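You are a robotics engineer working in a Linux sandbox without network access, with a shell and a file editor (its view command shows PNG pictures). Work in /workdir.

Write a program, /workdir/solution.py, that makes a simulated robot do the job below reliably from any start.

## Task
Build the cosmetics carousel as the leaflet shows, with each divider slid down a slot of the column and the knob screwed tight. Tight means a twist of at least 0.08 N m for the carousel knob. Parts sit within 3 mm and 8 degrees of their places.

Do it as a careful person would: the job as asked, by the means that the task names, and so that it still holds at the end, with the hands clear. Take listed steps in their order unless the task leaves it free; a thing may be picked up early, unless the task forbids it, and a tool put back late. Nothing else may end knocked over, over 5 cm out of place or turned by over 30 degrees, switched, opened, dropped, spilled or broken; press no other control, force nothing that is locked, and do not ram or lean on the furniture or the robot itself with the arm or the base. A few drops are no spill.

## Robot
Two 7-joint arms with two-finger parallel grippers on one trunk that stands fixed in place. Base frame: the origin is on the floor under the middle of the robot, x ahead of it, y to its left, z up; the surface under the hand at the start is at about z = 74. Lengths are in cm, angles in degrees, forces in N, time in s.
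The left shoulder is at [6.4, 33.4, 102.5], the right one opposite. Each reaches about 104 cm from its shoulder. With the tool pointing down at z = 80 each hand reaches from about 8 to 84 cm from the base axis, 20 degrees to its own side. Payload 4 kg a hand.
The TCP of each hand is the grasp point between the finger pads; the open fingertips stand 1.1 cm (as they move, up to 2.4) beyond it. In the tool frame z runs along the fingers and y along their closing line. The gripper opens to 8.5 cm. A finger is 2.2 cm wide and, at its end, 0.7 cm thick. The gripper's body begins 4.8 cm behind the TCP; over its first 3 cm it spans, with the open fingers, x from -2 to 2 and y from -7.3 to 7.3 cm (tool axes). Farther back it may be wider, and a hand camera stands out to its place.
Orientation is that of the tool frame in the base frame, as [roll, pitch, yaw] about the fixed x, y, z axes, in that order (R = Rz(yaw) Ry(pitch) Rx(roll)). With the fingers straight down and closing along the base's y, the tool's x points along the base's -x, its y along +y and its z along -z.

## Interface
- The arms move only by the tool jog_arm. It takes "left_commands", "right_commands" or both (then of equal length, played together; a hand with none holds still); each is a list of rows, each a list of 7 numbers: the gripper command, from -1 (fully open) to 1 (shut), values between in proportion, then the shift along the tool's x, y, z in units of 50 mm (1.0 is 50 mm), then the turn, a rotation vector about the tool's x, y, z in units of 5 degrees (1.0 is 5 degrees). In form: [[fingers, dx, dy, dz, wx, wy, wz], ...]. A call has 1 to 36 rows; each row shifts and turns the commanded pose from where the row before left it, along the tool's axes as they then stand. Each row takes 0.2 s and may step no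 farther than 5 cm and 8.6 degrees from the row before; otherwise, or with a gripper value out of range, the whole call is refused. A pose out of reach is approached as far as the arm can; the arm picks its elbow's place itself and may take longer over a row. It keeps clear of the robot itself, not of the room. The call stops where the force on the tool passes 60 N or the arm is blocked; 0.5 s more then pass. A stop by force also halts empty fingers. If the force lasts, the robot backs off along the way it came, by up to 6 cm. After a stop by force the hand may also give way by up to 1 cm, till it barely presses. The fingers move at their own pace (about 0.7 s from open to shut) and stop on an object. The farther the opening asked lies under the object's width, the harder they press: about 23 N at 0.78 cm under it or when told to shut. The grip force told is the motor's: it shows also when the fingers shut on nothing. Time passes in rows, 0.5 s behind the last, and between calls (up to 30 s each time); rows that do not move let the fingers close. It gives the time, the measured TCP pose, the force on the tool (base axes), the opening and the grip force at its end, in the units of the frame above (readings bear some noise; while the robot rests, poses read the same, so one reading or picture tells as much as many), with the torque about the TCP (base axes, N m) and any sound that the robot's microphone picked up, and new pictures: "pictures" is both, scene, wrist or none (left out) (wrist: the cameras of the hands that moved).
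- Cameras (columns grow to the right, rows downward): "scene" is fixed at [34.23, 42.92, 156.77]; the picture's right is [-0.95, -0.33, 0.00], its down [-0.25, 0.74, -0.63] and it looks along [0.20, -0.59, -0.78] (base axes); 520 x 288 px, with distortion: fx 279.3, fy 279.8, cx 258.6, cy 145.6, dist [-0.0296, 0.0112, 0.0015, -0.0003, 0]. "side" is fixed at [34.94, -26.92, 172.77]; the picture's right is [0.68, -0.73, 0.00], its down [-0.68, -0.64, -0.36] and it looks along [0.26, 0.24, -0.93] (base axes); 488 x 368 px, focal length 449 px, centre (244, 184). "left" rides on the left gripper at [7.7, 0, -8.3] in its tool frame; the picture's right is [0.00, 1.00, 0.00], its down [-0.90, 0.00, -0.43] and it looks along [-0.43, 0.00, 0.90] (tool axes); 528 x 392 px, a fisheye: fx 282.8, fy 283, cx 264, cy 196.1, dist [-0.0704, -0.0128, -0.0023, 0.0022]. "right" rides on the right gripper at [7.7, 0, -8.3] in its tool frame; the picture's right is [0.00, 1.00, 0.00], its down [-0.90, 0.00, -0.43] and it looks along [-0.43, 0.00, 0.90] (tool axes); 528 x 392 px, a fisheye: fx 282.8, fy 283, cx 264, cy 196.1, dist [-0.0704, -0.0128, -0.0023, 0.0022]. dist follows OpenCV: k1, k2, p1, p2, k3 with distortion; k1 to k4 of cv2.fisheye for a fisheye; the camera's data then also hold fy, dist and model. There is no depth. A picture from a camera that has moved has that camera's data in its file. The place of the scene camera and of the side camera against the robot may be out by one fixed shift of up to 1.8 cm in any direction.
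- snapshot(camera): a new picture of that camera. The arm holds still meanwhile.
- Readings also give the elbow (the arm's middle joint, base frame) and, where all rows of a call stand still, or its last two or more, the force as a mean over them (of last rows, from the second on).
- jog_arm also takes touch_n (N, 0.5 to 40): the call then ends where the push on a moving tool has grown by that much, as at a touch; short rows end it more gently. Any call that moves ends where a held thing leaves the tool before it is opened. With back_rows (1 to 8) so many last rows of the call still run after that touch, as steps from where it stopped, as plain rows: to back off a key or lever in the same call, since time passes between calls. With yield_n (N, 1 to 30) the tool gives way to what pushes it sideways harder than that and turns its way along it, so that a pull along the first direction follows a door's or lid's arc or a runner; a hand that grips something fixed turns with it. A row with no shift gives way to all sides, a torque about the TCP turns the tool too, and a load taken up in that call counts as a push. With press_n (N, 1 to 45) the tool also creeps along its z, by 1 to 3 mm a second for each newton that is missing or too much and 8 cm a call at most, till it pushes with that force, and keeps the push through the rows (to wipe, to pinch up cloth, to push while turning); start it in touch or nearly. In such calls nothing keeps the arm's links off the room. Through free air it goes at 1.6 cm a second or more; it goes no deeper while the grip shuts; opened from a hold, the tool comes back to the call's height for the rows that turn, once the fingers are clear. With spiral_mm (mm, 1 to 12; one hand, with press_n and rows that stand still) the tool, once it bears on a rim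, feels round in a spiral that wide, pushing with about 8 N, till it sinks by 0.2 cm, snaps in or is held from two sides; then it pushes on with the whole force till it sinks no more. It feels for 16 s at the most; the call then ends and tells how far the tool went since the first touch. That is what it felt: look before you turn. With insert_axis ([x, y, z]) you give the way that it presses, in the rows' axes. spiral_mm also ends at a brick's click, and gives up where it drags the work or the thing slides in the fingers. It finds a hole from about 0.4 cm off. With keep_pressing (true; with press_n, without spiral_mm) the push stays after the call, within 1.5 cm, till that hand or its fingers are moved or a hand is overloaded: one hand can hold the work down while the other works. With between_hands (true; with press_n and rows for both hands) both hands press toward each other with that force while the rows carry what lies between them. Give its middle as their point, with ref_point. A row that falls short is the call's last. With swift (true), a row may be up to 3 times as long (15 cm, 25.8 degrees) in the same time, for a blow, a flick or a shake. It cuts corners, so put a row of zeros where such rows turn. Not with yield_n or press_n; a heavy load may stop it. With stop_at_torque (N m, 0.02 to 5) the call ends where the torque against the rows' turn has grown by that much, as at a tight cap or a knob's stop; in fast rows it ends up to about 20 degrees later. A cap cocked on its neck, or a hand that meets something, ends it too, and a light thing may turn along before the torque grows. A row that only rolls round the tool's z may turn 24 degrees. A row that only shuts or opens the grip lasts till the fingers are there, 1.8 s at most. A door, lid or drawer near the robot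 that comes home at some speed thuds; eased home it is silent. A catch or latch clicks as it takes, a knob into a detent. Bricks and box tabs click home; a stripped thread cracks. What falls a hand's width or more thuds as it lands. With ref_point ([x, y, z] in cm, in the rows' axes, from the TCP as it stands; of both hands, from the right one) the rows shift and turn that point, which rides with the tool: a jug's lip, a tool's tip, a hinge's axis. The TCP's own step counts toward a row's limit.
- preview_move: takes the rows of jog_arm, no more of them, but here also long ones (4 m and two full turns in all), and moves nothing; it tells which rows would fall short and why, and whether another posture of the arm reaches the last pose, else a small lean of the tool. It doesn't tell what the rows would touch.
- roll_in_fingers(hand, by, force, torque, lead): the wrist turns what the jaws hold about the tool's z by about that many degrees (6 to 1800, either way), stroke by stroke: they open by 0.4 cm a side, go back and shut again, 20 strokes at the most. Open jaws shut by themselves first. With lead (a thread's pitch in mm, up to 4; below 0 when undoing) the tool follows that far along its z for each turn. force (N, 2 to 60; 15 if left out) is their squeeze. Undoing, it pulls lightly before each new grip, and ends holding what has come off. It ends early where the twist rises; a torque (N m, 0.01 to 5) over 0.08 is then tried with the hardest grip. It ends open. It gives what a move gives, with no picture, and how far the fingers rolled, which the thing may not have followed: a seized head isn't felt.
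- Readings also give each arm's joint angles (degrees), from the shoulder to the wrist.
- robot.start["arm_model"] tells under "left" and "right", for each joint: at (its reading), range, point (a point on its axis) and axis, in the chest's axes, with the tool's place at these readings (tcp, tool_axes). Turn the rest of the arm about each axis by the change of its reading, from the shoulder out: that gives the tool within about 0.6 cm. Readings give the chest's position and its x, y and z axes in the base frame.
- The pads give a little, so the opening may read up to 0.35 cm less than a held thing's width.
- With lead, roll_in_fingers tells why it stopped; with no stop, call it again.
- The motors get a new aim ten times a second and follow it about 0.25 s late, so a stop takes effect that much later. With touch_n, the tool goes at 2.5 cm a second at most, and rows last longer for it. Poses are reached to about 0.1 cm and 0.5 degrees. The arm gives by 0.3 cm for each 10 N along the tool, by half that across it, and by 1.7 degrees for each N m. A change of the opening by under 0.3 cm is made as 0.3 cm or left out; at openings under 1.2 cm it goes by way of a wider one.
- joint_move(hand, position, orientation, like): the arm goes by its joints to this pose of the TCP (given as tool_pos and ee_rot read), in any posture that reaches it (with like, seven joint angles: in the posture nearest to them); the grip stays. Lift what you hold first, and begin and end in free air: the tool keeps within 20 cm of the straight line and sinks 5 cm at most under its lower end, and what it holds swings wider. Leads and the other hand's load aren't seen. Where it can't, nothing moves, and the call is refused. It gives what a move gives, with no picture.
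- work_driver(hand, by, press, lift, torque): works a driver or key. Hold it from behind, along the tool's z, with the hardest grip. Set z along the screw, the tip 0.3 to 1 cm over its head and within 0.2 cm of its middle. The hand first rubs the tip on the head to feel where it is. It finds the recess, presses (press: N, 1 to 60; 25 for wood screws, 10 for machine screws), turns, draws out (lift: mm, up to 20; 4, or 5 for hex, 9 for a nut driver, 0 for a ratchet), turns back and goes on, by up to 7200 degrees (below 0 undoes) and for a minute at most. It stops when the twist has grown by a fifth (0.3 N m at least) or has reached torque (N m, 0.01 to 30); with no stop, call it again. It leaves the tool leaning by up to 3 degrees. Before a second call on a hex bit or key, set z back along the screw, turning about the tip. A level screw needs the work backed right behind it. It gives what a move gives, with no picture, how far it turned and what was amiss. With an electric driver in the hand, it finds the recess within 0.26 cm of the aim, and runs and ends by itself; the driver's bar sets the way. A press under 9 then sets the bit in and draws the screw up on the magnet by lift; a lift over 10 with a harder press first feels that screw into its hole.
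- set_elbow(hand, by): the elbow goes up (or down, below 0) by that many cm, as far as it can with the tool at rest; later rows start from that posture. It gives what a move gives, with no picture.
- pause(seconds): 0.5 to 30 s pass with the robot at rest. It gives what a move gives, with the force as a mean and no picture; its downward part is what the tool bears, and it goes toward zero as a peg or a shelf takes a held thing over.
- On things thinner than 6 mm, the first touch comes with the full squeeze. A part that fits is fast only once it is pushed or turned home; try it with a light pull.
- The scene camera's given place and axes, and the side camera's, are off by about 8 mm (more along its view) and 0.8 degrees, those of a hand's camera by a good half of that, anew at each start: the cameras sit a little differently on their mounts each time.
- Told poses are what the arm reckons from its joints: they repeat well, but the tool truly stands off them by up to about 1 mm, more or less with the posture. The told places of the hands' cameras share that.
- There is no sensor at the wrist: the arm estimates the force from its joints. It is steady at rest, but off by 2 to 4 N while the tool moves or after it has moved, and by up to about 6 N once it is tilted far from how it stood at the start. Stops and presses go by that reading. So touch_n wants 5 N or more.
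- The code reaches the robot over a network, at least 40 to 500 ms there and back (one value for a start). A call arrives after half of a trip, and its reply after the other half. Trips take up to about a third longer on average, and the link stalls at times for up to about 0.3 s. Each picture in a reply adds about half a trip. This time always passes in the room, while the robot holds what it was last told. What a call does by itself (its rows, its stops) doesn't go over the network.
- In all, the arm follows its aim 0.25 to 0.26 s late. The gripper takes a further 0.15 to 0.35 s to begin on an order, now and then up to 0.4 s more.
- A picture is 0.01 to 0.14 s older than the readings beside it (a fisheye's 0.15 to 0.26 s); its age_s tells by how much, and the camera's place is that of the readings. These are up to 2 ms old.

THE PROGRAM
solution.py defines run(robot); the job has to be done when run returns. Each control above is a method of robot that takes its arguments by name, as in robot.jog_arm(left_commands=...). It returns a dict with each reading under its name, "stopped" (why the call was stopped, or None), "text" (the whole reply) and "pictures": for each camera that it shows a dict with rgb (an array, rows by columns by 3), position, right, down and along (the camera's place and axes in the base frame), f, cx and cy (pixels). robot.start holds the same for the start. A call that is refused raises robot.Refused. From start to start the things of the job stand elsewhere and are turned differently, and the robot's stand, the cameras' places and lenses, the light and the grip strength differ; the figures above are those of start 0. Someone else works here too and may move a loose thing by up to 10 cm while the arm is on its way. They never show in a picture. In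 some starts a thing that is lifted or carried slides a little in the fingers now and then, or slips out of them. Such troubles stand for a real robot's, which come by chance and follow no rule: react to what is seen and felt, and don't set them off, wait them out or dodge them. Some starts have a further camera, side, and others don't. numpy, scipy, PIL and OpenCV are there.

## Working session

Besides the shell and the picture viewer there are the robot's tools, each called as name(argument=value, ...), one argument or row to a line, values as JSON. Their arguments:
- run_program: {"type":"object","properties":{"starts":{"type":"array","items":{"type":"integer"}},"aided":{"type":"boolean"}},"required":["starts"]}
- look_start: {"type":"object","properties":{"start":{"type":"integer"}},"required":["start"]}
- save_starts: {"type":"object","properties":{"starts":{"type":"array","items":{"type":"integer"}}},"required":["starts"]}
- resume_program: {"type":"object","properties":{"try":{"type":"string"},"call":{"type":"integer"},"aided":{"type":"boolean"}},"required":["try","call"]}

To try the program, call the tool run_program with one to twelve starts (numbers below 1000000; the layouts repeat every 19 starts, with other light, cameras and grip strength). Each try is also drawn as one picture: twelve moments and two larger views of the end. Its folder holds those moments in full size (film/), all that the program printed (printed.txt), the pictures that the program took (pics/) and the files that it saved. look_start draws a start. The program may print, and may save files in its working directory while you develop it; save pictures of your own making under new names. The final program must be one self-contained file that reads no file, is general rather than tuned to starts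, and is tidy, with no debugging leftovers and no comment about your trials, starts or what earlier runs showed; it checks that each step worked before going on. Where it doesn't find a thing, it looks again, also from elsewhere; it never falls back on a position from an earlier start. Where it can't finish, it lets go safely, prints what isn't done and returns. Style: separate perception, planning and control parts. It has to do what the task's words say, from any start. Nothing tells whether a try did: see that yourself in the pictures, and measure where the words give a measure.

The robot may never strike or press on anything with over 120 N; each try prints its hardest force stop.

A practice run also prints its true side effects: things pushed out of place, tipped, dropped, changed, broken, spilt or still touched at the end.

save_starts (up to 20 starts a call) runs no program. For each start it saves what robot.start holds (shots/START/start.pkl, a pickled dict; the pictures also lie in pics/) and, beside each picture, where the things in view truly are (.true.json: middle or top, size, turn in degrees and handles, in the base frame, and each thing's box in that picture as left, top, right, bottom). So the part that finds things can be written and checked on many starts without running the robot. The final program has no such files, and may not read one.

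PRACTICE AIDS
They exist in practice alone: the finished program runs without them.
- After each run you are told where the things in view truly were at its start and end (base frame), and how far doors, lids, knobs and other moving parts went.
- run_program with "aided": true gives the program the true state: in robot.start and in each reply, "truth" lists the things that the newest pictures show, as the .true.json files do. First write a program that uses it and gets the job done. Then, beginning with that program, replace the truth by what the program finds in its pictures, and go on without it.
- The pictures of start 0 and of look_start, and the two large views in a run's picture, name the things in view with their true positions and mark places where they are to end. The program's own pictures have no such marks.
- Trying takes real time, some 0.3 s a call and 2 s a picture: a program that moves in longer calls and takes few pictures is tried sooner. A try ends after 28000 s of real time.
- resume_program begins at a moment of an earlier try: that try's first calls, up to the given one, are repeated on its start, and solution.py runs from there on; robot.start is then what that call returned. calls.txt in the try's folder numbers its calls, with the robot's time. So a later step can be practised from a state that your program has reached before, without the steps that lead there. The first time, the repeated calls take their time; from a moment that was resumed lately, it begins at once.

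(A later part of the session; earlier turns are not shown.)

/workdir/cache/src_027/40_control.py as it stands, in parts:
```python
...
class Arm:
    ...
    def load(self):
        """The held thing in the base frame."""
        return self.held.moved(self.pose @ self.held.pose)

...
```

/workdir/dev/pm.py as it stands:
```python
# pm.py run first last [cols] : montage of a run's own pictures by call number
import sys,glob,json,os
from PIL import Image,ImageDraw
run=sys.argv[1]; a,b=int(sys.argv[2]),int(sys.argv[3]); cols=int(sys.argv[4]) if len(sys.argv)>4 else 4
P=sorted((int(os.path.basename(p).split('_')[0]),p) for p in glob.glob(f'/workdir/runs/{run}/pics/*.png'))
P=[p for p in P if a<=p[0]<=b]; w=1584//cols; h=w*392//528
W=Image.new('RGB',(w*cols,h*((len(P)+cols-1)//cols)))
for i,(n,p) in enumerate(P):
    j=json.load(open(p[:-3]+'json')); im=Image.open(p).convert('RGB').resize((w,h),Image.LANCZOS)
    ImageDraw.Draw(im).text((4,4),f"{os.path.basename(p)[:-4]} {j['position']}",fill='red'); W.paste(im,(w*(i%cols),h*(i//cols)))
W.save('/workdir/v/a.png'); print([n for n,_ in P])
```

```bash
cd /workdir; awk '{printf "%s:%s%s ", $1,$2,substr($4,1,1)} END{print ""}' runs/027_start125/calls.txt | fold -w 230; python3 - <<'EOF'
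import glob,json,os
for p in sorted(glob.glob('/workdir/runs/027_start125/pics/*.json')):
    n=int(os.path.basename(p).split('_')[0]); j=json.load(open(p))
    if n>=115: print(os.path.basename(p)[:-5],[round(x) for x in j['position']],end='; ')
EOF
```

```text
1:1.7s 2:3.7s 3:9.9j 4:10.3s 5:10.9s 6:15.9j 7:16.3s 8:17.0s 9:19.5j 10:19.9s 11:20.6s 12:37.9j 13:39.1s 14:41.7j 15:42.1s 16:44.2j 17:44.7s 18:47.1j 19:49.4j 20:51.2j 21:52.9j 22:55.9j 23:56.3s 24:59.1j 25:61.7j 26:63.4j 27:65.5j
 28:66.0s 29:68.2j 30:68.6s 31:74.0j 32:74.4s 33:76.5j 34:76.9s 35:80.3j 36:82.6j 37:84.8j 38:87.0j 39:93.4j 40:93.8s 41:96.2j 42:96.7s 43:100.2j 44:100.6s 45:105.6j 46:108.8s 47:115.6j 48:117.3j 49:119.5j 50:119.9s 51:122.1j 52:1
22.5s 53:126.8j 54:127.2s 55:129.4j 56:129.8s 57:132.3j 58:134.7j 59:136.2j 60:138.3j 61:142.7j 62:143.2s 63:146.6j 64:147.0s 65:150.6j 66:151.1s 67:156.1j 68:156.5s 69:163.2j 70:164.8j 71:166.9j 72:167.3s 73:169.9j 74:170.3s 75:1
73.8j 76:174.2s 77:176.4j 78:176.8s 79:179.2j 80:181.8j 81:183.8j 82:185.9j 83:188.9j 84:189.3s 85:192.7j 86:193.1s 87:196.7j 88:197.2s 89:202.7j 90:203.2s 91:210.0j 92:211.9j 93:214.1j 94:214.5s 95:216.7j 96:217.1s 97:221.5j 98:2
23.6s 99:227.2j 100:227.6s 101:229.8j 102:230.2s 103:232.8j 104:235.3j 105:237.0j 106:239.1j 107:241.9j 108:242.4s 109:245.4j 110:245.8s 111:248.8j 112:249.2s 113:253.5j 114:255.2j 115:268.7j 116:269.1s 117:272.1j 118:273.6j 119:2
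75.8j 120:276.2s 121:278.4j 122:278.8s 123:282.0j 124:282.4s 125:284.6j 126:285.0s 127:287.6j 128:290.1j 129:291.8j 130:294.0j 131:298.1j 132:298.5s 133:304.5j 134:304.9s 135:308.5j 136:308.9s 137:312.7j 138:314.6j 139:332.1j 140:
332.5s 141:335.2j 142:336.8j 143:339.0j 144:339.4s 145:342.6j 146:343.1s 147:346.3j 148:346.7s 149:350.5j 150:352.2j 151:362.8j 152:363.2s 153:365.6j 154:367.1j 155:369.2j 156:372.5j 157:373.0s 158:375.3j 159:375.7s 160:378.1j 161
:378.5s 162:396.8j 163:398.0s 164:402.0j 165:402.4s 166:404.8j 167:405.2s 168:408.6j 169:410.9j 170:412.6j 171:414.2j 172:416.5j 173:418.0j 174:421.1j 175:421.5s 176:423.9j 177:424.3s 178:427.5j 179:430.0j 180:431.5j 181:433.3j 18
2:435.6j 183:437.1j 184:442.9j 185:444.2s 186:447.9j 187:448.4s 188:450.7j 189:451.1s 190:454.3j 191:456.8j 192:458.6j 193:460.1j 194:461.6j 195:463.9j 196:469.0j 197:470.3s 198:472.0j 199:476.7j 200:480.4j 201:482.1j 202:485.3j 2
03:487.4j 204:488.9j 205:490.4j 206:495.7j 207:497.0s 208:499.9j 209:500.3s 210:502.5j 211:502.9s 212:505.4j 213:507.9j 214:509.4j 215:511.6j 216:515.7j 217:516.2s 218:519.0j 219:519.4s 220:522.4j 221:522.8s 222:527.7j 223:528.1s 
224:533.6j 225:535.4j 226:535.8s 227:538.0j 228:540.1j 229:540.6s 230:542.7j 231:543.1s 232:554.2j 233:555.7j 234:560.5j 235:561.7s 236:566.7j 237:567.1s 238:570.1j 239:570.5s 240:586.0j 241:586.4s 242:588.6j 243:589.0s 244:599.7j
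 245:602.2j 246:604.2j 247:607.0j 248:615.2j 249:620.6j 250:621.0s 251:624.0j 252:624.4s 253:627.6j 254:628.0s 255:633.0j 256:633.4s 257:637.3j 258:639.0j 259:641.2j 260:641.6s 261:644.1j 262:644.5s 263:649.9j 264:651.1s 265:653.9
j 266:654.3s 267:656.5j 268:656.9s 269:659.4j 270:661.9j 271:663.6j 272:665.7j 273:669.9j 274:670.4s 275:673.3j 276:673.7s 277:676.6j 278:677.0s 279:682.2j 280:682.6s 281:688.3j 282:689.9j 283:692.0j 284:692.4s 285:694.6j 286:695.
0s 287:698.6j 288:699.0s 289:701.4j 290:701.8s 291:704.1j 292:704.6s 293:716.8j 294:718.3j 295:720.8j 296:721.2s 297:723.6j 298:724.0s 299:726.6j 300:727.0s 301:741.5j 302:742.7s 303:744.7j 304:748.6j 305:752.3j 306:753.8j 307:758
.4j 308:760.5j 309:762.0j 310:763.5j 311:766.9j 312:767.3s 313:769.8j 314:770.3s 315:772.6j 316:773.0s 317:778.6j 318:780.1j 319:782.6j 320:783.1s 321:785.4j 322:785.9s 323:788.2j 324:788.6s 325:794.8j 326:796.3j 327:798.6j 328:79
9.0s 329:801.4j 330:801.8s 331:804.2j 332:804.6s 333:810.2j 334:811.8j 335:813.9j 336:814.3s 337:816.9j 338:817.3s 339:819.6j 340:820.0s 341:824.3j 342:825.8j 343:828.5j 344:829.0s 345:831.3j 346:831.7s 347:834.1j 348:834.5s 349:8
47.3j 350:848.8j 351:851.2j 352:851.6s 353:854.1j 354:854.6s 355:856.9j 356:857.3s 357:861.2j 358:862.8j 359:865.5j 360:865.9s 361:868.3j 362:868.7s 363:871.0j 364:871.5s 365:886.8j 366:889.1j 367:893.2j 368:897.8j 369:899.9j 370:
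901.4j 371:903.0j 372:908.1j 373:909.3s 
119_left [52, 0, 99]; 121_left [46, 0, 103]; 126_right [63, -10, 101]; 128_right [68, -10, 97]; 135_right [45, -7, 106]; 137_right [48, 0, 106]; 140_right [48, 0, 104]; 145_right [48, 0, 95]; 149_right [48, -1, 99]; 151_right [43, 0, 103]; 153_right [63, -16, 101]; 156_right [68, -16, 97]; 162_right [52, 1, 106]; 165_right [44, 4, 107]; 167_right [44, 2, 107]; 172_right [44, 2, 106]; 176_right [50, -6, 109]; 178_right [44, 2, 109]; 180_right [44, 2, 107]; 185_right [44, 2, 104]; 191_right [51, 9, 103]; 193_right [43, 0, 103]; 195_right [51, -9, 103]; 200_left [55, -2, 95]; 202_left [61, -2, 91]; 211_left [55, -2, 95]; 213_left [61, -2, 91]; 224_right [56, -2, 95]; 226_right [61, -2, 91]; 248_right [63, -22, 101]; 250_right [68, -22, 97]; 256_right [51, 1, 107]; 258_right [43, 4, 106]; 261_right [43, 4, 104]; 263_right [44, 4, 102]; 266_right [44, 4, 95]; 269_right [44, 4, 100]; 271_right [45, 0, 104]; 278_left [54, -2, 93]; 280_left [59, 2, 89]; 283_left [52, -3, 99]; 285_left [46, -4, 95]; 293_left [36, 13, 94]; 295_left [48, 15, 94]; 297_left [46, 12, 92]; 299_left [46, 12, 89]; 303_left [46, 12, 91]; 305_left [37, 27, 95]; 310_right [63, -28, 101]; 312_right [68, -28, 97]; 318_right [51, 1, 106]; 320_right [43, 4, 106]; 322_right [43, 4, 104]; 324_right [43, 4, 102]; 329_right [43, 4, 99]; 331_right [43, -1, 103]; 333_right [54, 10, 103]; 335_right [46, 1, 103]; 337_right [54, -8, 103]; 341_right [44, 15, 103]; 343_right [36, 6, 103]; 346_right [46, -6, 103]; 359_left [46, 5, 103]; 361_left [35, -7, 103]; 363_left [43, -16, 103]; 367_left [55, 6, 103]; 369_left [47, -3, 103]; 371_left [55, -12, 103]; 375_left [55, 6, 103]; 377_left [47, -3, 103]; 379_left [55, -12, 103]; 384_left [51, 1, 103]; 386_left [41, -11, 103]; 388_left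 [49, -20, 103]; 392_left [56, 6, 103]; 394_left [48, -3, 103]; 396_left [56, -12, 103]; 400_left [52, 1, 103]; 403_left [41, -11, 103]; 405_left [49, -20, 103]; 409_left [56, 6, 103]; 411_left [48, -3, 103]; 413_left [56, -12, 103]; 
```

```bash
cd /workdir; python3 dev/pm.py 027_start125 135 185 4; cp v/a.png v/a1.png;  python3 dev/pm.py 027_start125 190 305 5; cp v/a.png v/a2.png
```

```text
[135, 137, 140, 145, 149, 151, 153, 156, 162, 165, 167, 172, 176, 178, 180, 185]
[191, 193, 195, 200, 202, 211, 213, 224, 226, 248, 250, 256, 258, 261, 263, 266, 269, 271, 278, 280, 283, 285, 293, 295, 297, 299, 303, 305]
```

View /workdir/v/a1.png

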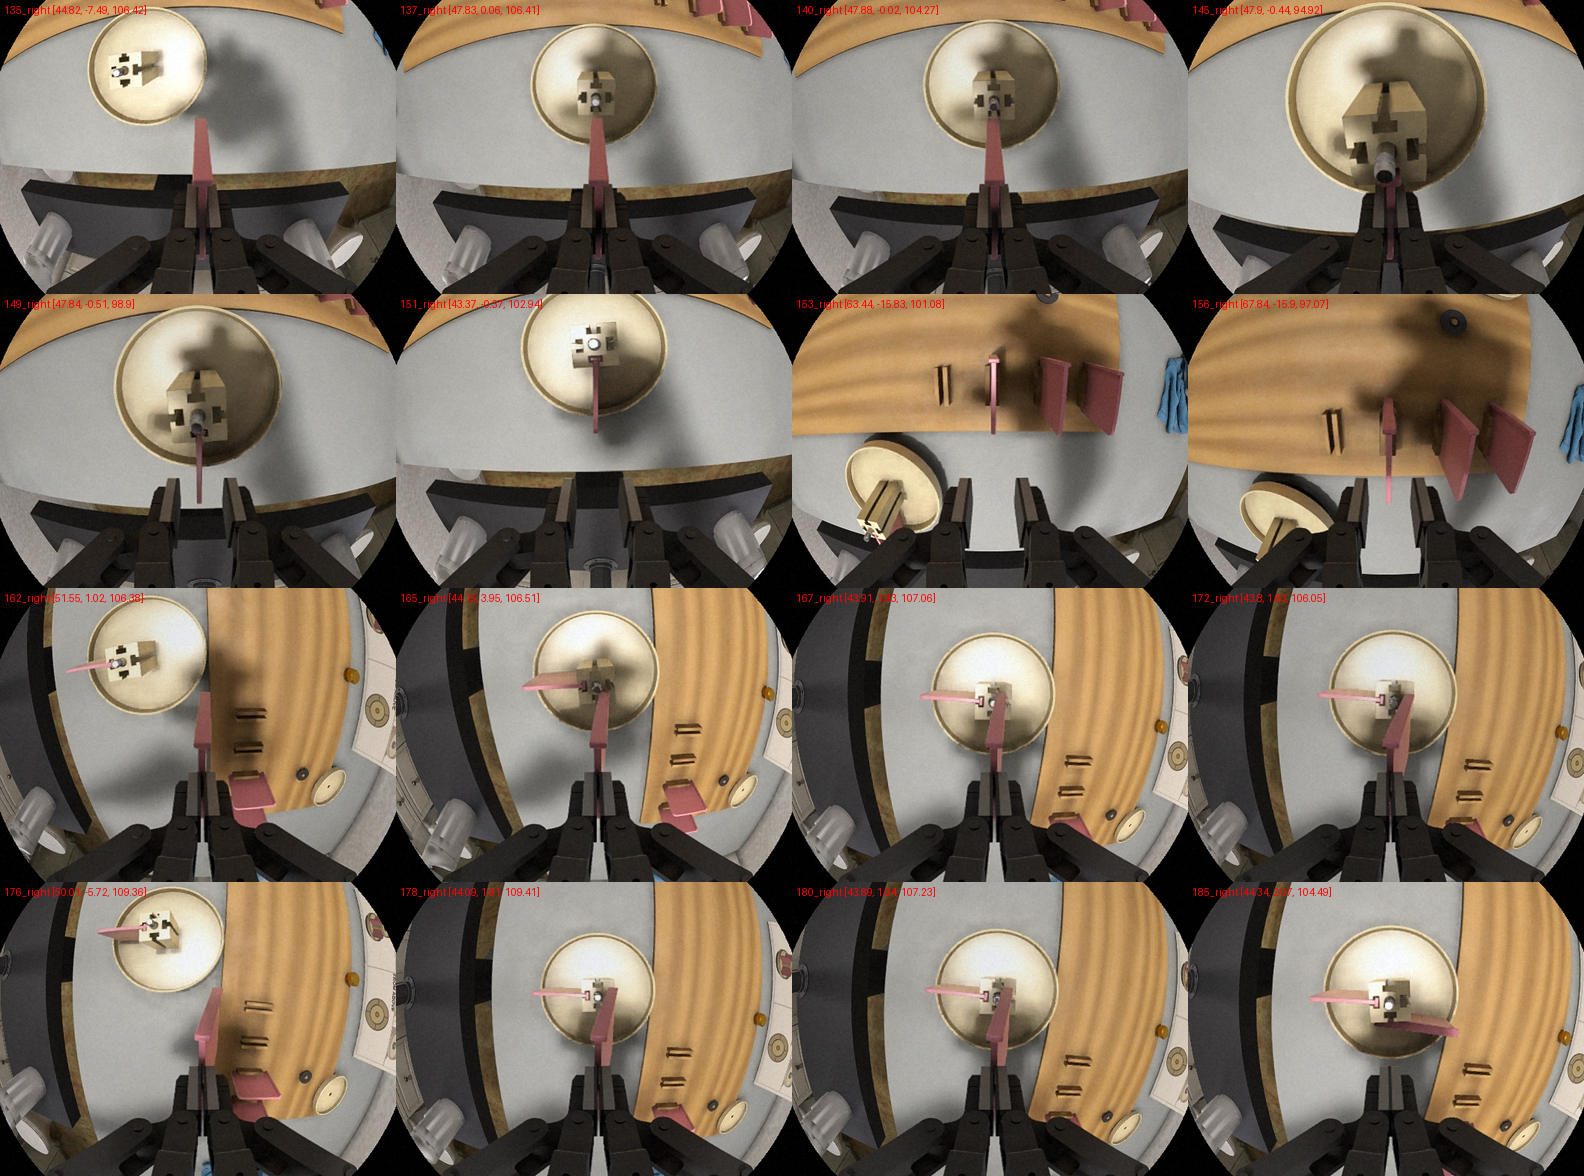

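View /workdir/v/a2.png

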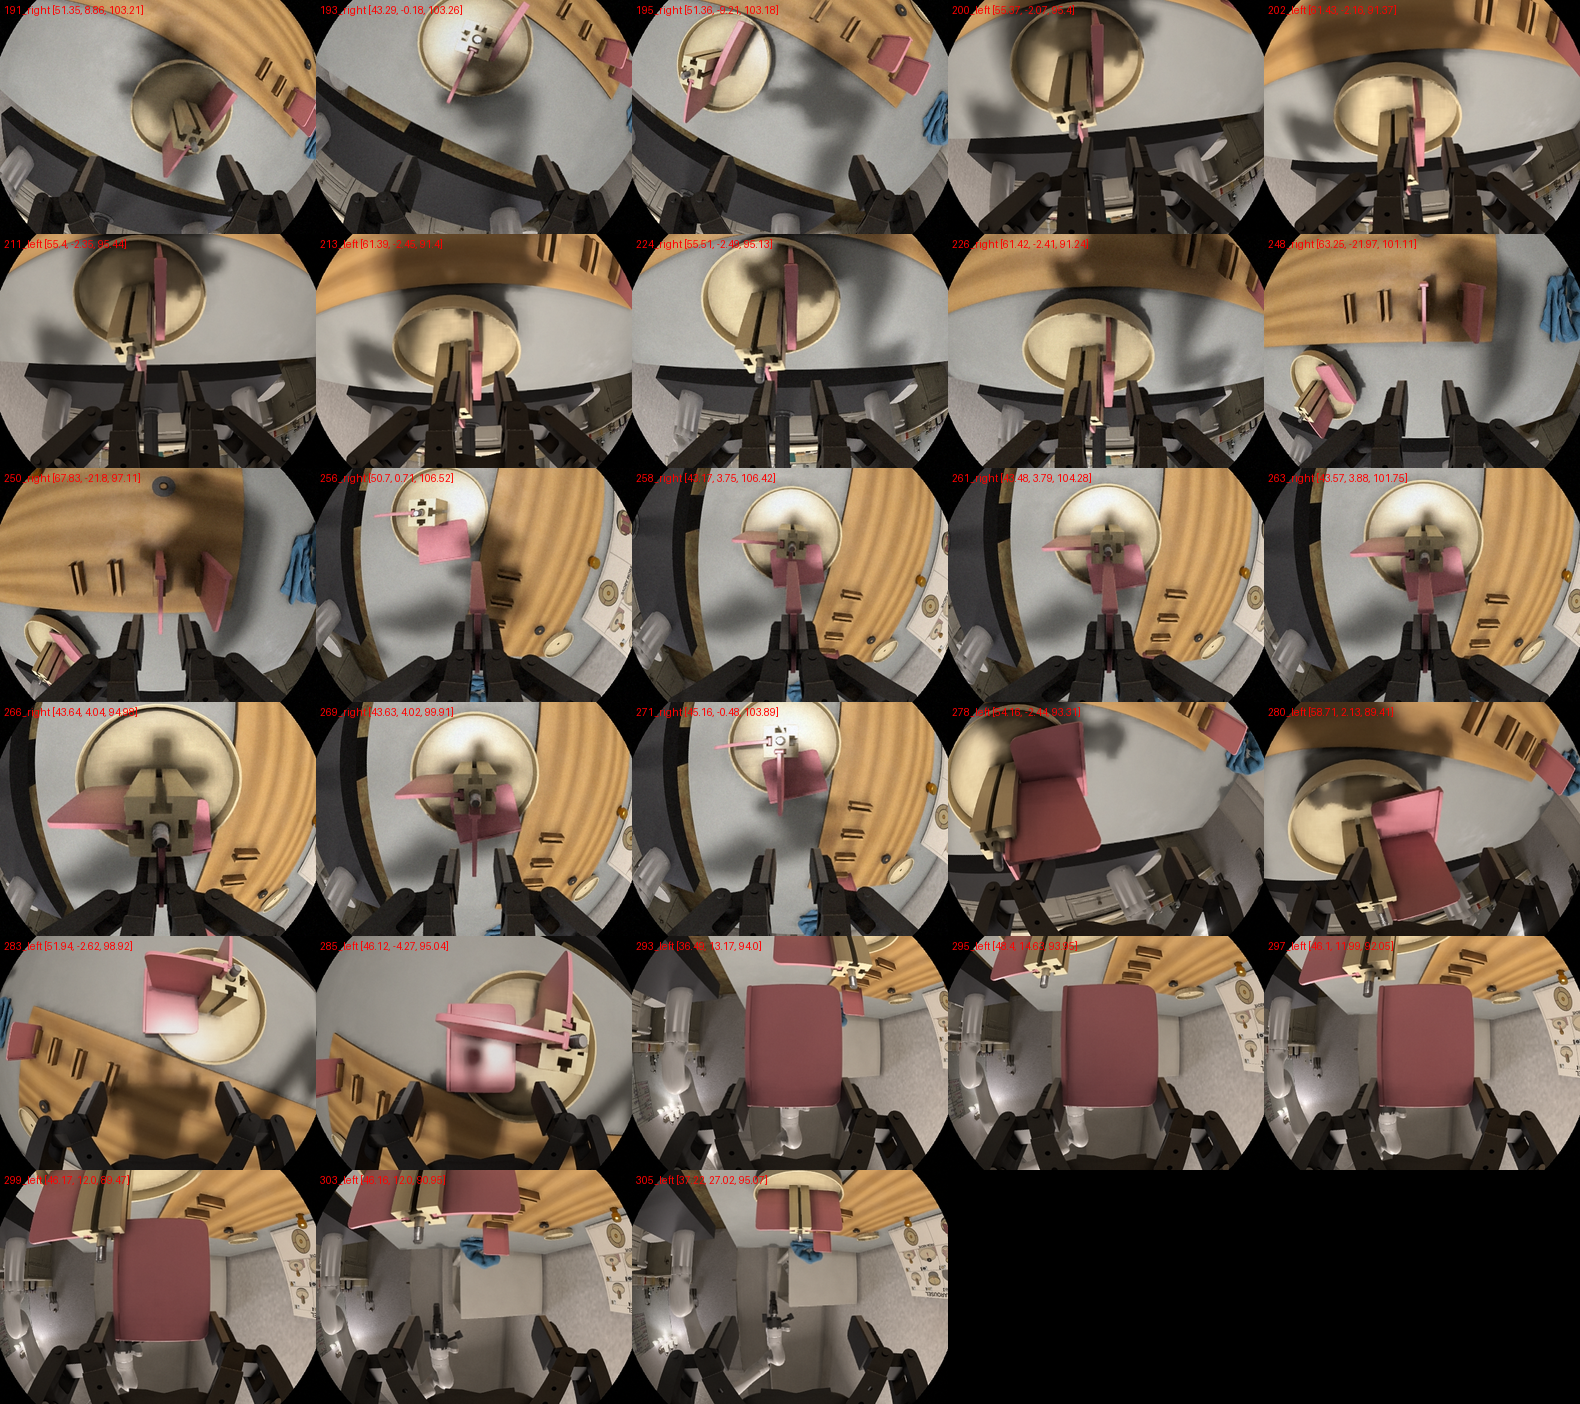

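```bash
cd /workdir; python3 dev/pm.py 027_start125 318 390 5; cp v/a.png v/a1.png; tail -n +225 runs/027_start123/calls.txt | awk '{printf "%s:%s%s ", $1,$2,substr($4,1,2)} END{print ""}' | fold -w 230;  python3 dev/pm.py 027_start123 290 420 6; cp v/a.png v/a2.png
```

```text
[318, 320, 322, 324, 329, 331, 333, 335, 337, 341, 343, 346, 359, 361, 363, 367, 369, 371, 375, 377, 379, 384, 386, 388]
225:413.8jo 226:413.9sn 227:415.6jo 228:416.7jo 229:418.5jo 230:418.6sn 231:420.1jo 232:420.2sn 233:425.0jo 234:425.0sn 235:426.8jo 236:426.9sn 237:430.3jo 238:432.2jo 239:434.1jo 240:435.9jo 241:437.0jo 242:438.2jo 243:444.6jo 24
4:444.6sn 245:446.5jo 246:448.8jo 247:450.0jo 248:451.8jo 249:451.8sn 250:453.6jo 251:453.7sn 252:459.4jo 253:460.2se 254:464.8jo 255:464.9sn 256:466.5jo 257:466.5sn 258:469.8jo 259:471.7jo 260:473.4jo 261:475.1jo 262:476.3jo 263:
477.5jo 264:482.8jo 265:482.9sn 266:484.8jo 267:486.9jo 268:488.1jo 269:489.9jo 270:489.9sn 271:491.5jo 272:491.6sn 273:498.8jo 274:499.6se 275:503.8jo 276:503.9sn 277:505.7jo 278:505.7sn 279:508.9jo 280:510.9jo 281:512.8jo 282:51
4.5jo 283:515.7jo 284:516.9jo 285:522.2jo 286:522.3sn 287:524.2jo 288:526.5jo 289:527.7jo 290:529.5jo 291:529.5sn 292:531.3jo 293:531.4sn 294:537.2jo 295:538.0se 296:541.8jo 297:543.0jo 298:544.1jo 299:545.9jo 300:547.0jo 301:548.
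2jo 302:550.3jo 303:550.4sn 304:552.1jo 305:552.2sn 306:555.3jo 307:557.3jo 308:558.6jo 309:560.4jo 310:566.0jo 311:566.1sn 312:568.0jo 313:570.2jo 314:571.5jo 315:573.3jo 316:573.4sn 317:575.0jo 318:575.0sn 319:581.6jo 320:581.7s
n 321:582.9jo 322:582.9sn 323:585.2jo 324:587.2jo 325:588.5jo 326:590.3jo 327:595.9jo 328:596.0sn 329:597.7jo 330:599.9jo 331:601.2jo 332:603.0jo 333:603.1sn 334:604.7jo 335:604.7sn 336:610.1jo 337:611.0se 338:613.6jo 339:613.6sn 
340:615.2jo 341:615.3sn 342:617.9jo 343:620.0jo 344:621.7jo 345:623.4jo 346:625.9jo 347:625.9sn 348:628.2jo 349:628.2sn 350:630.4jo 351:630.5sn 352:634.3jo 353:635.6jo 354:635.6sn 355:700.6ro 356:761.6ro 357:815.7ro 358:816.7jo 35
9:821.4jo 360:822.2jo 361:824.0jo 362:824.0sn 363:825.6jo 364:825.7sn 365:829.1jo 366:830.0se 
[293, 295, 304, 309, 311, 316, 318, 326, 331, 334, 344, 346, 353, 358, 360, 362, 364, 371, 376, 378, 382, 384, 391, 393, 395, 398, 409, 411]
```

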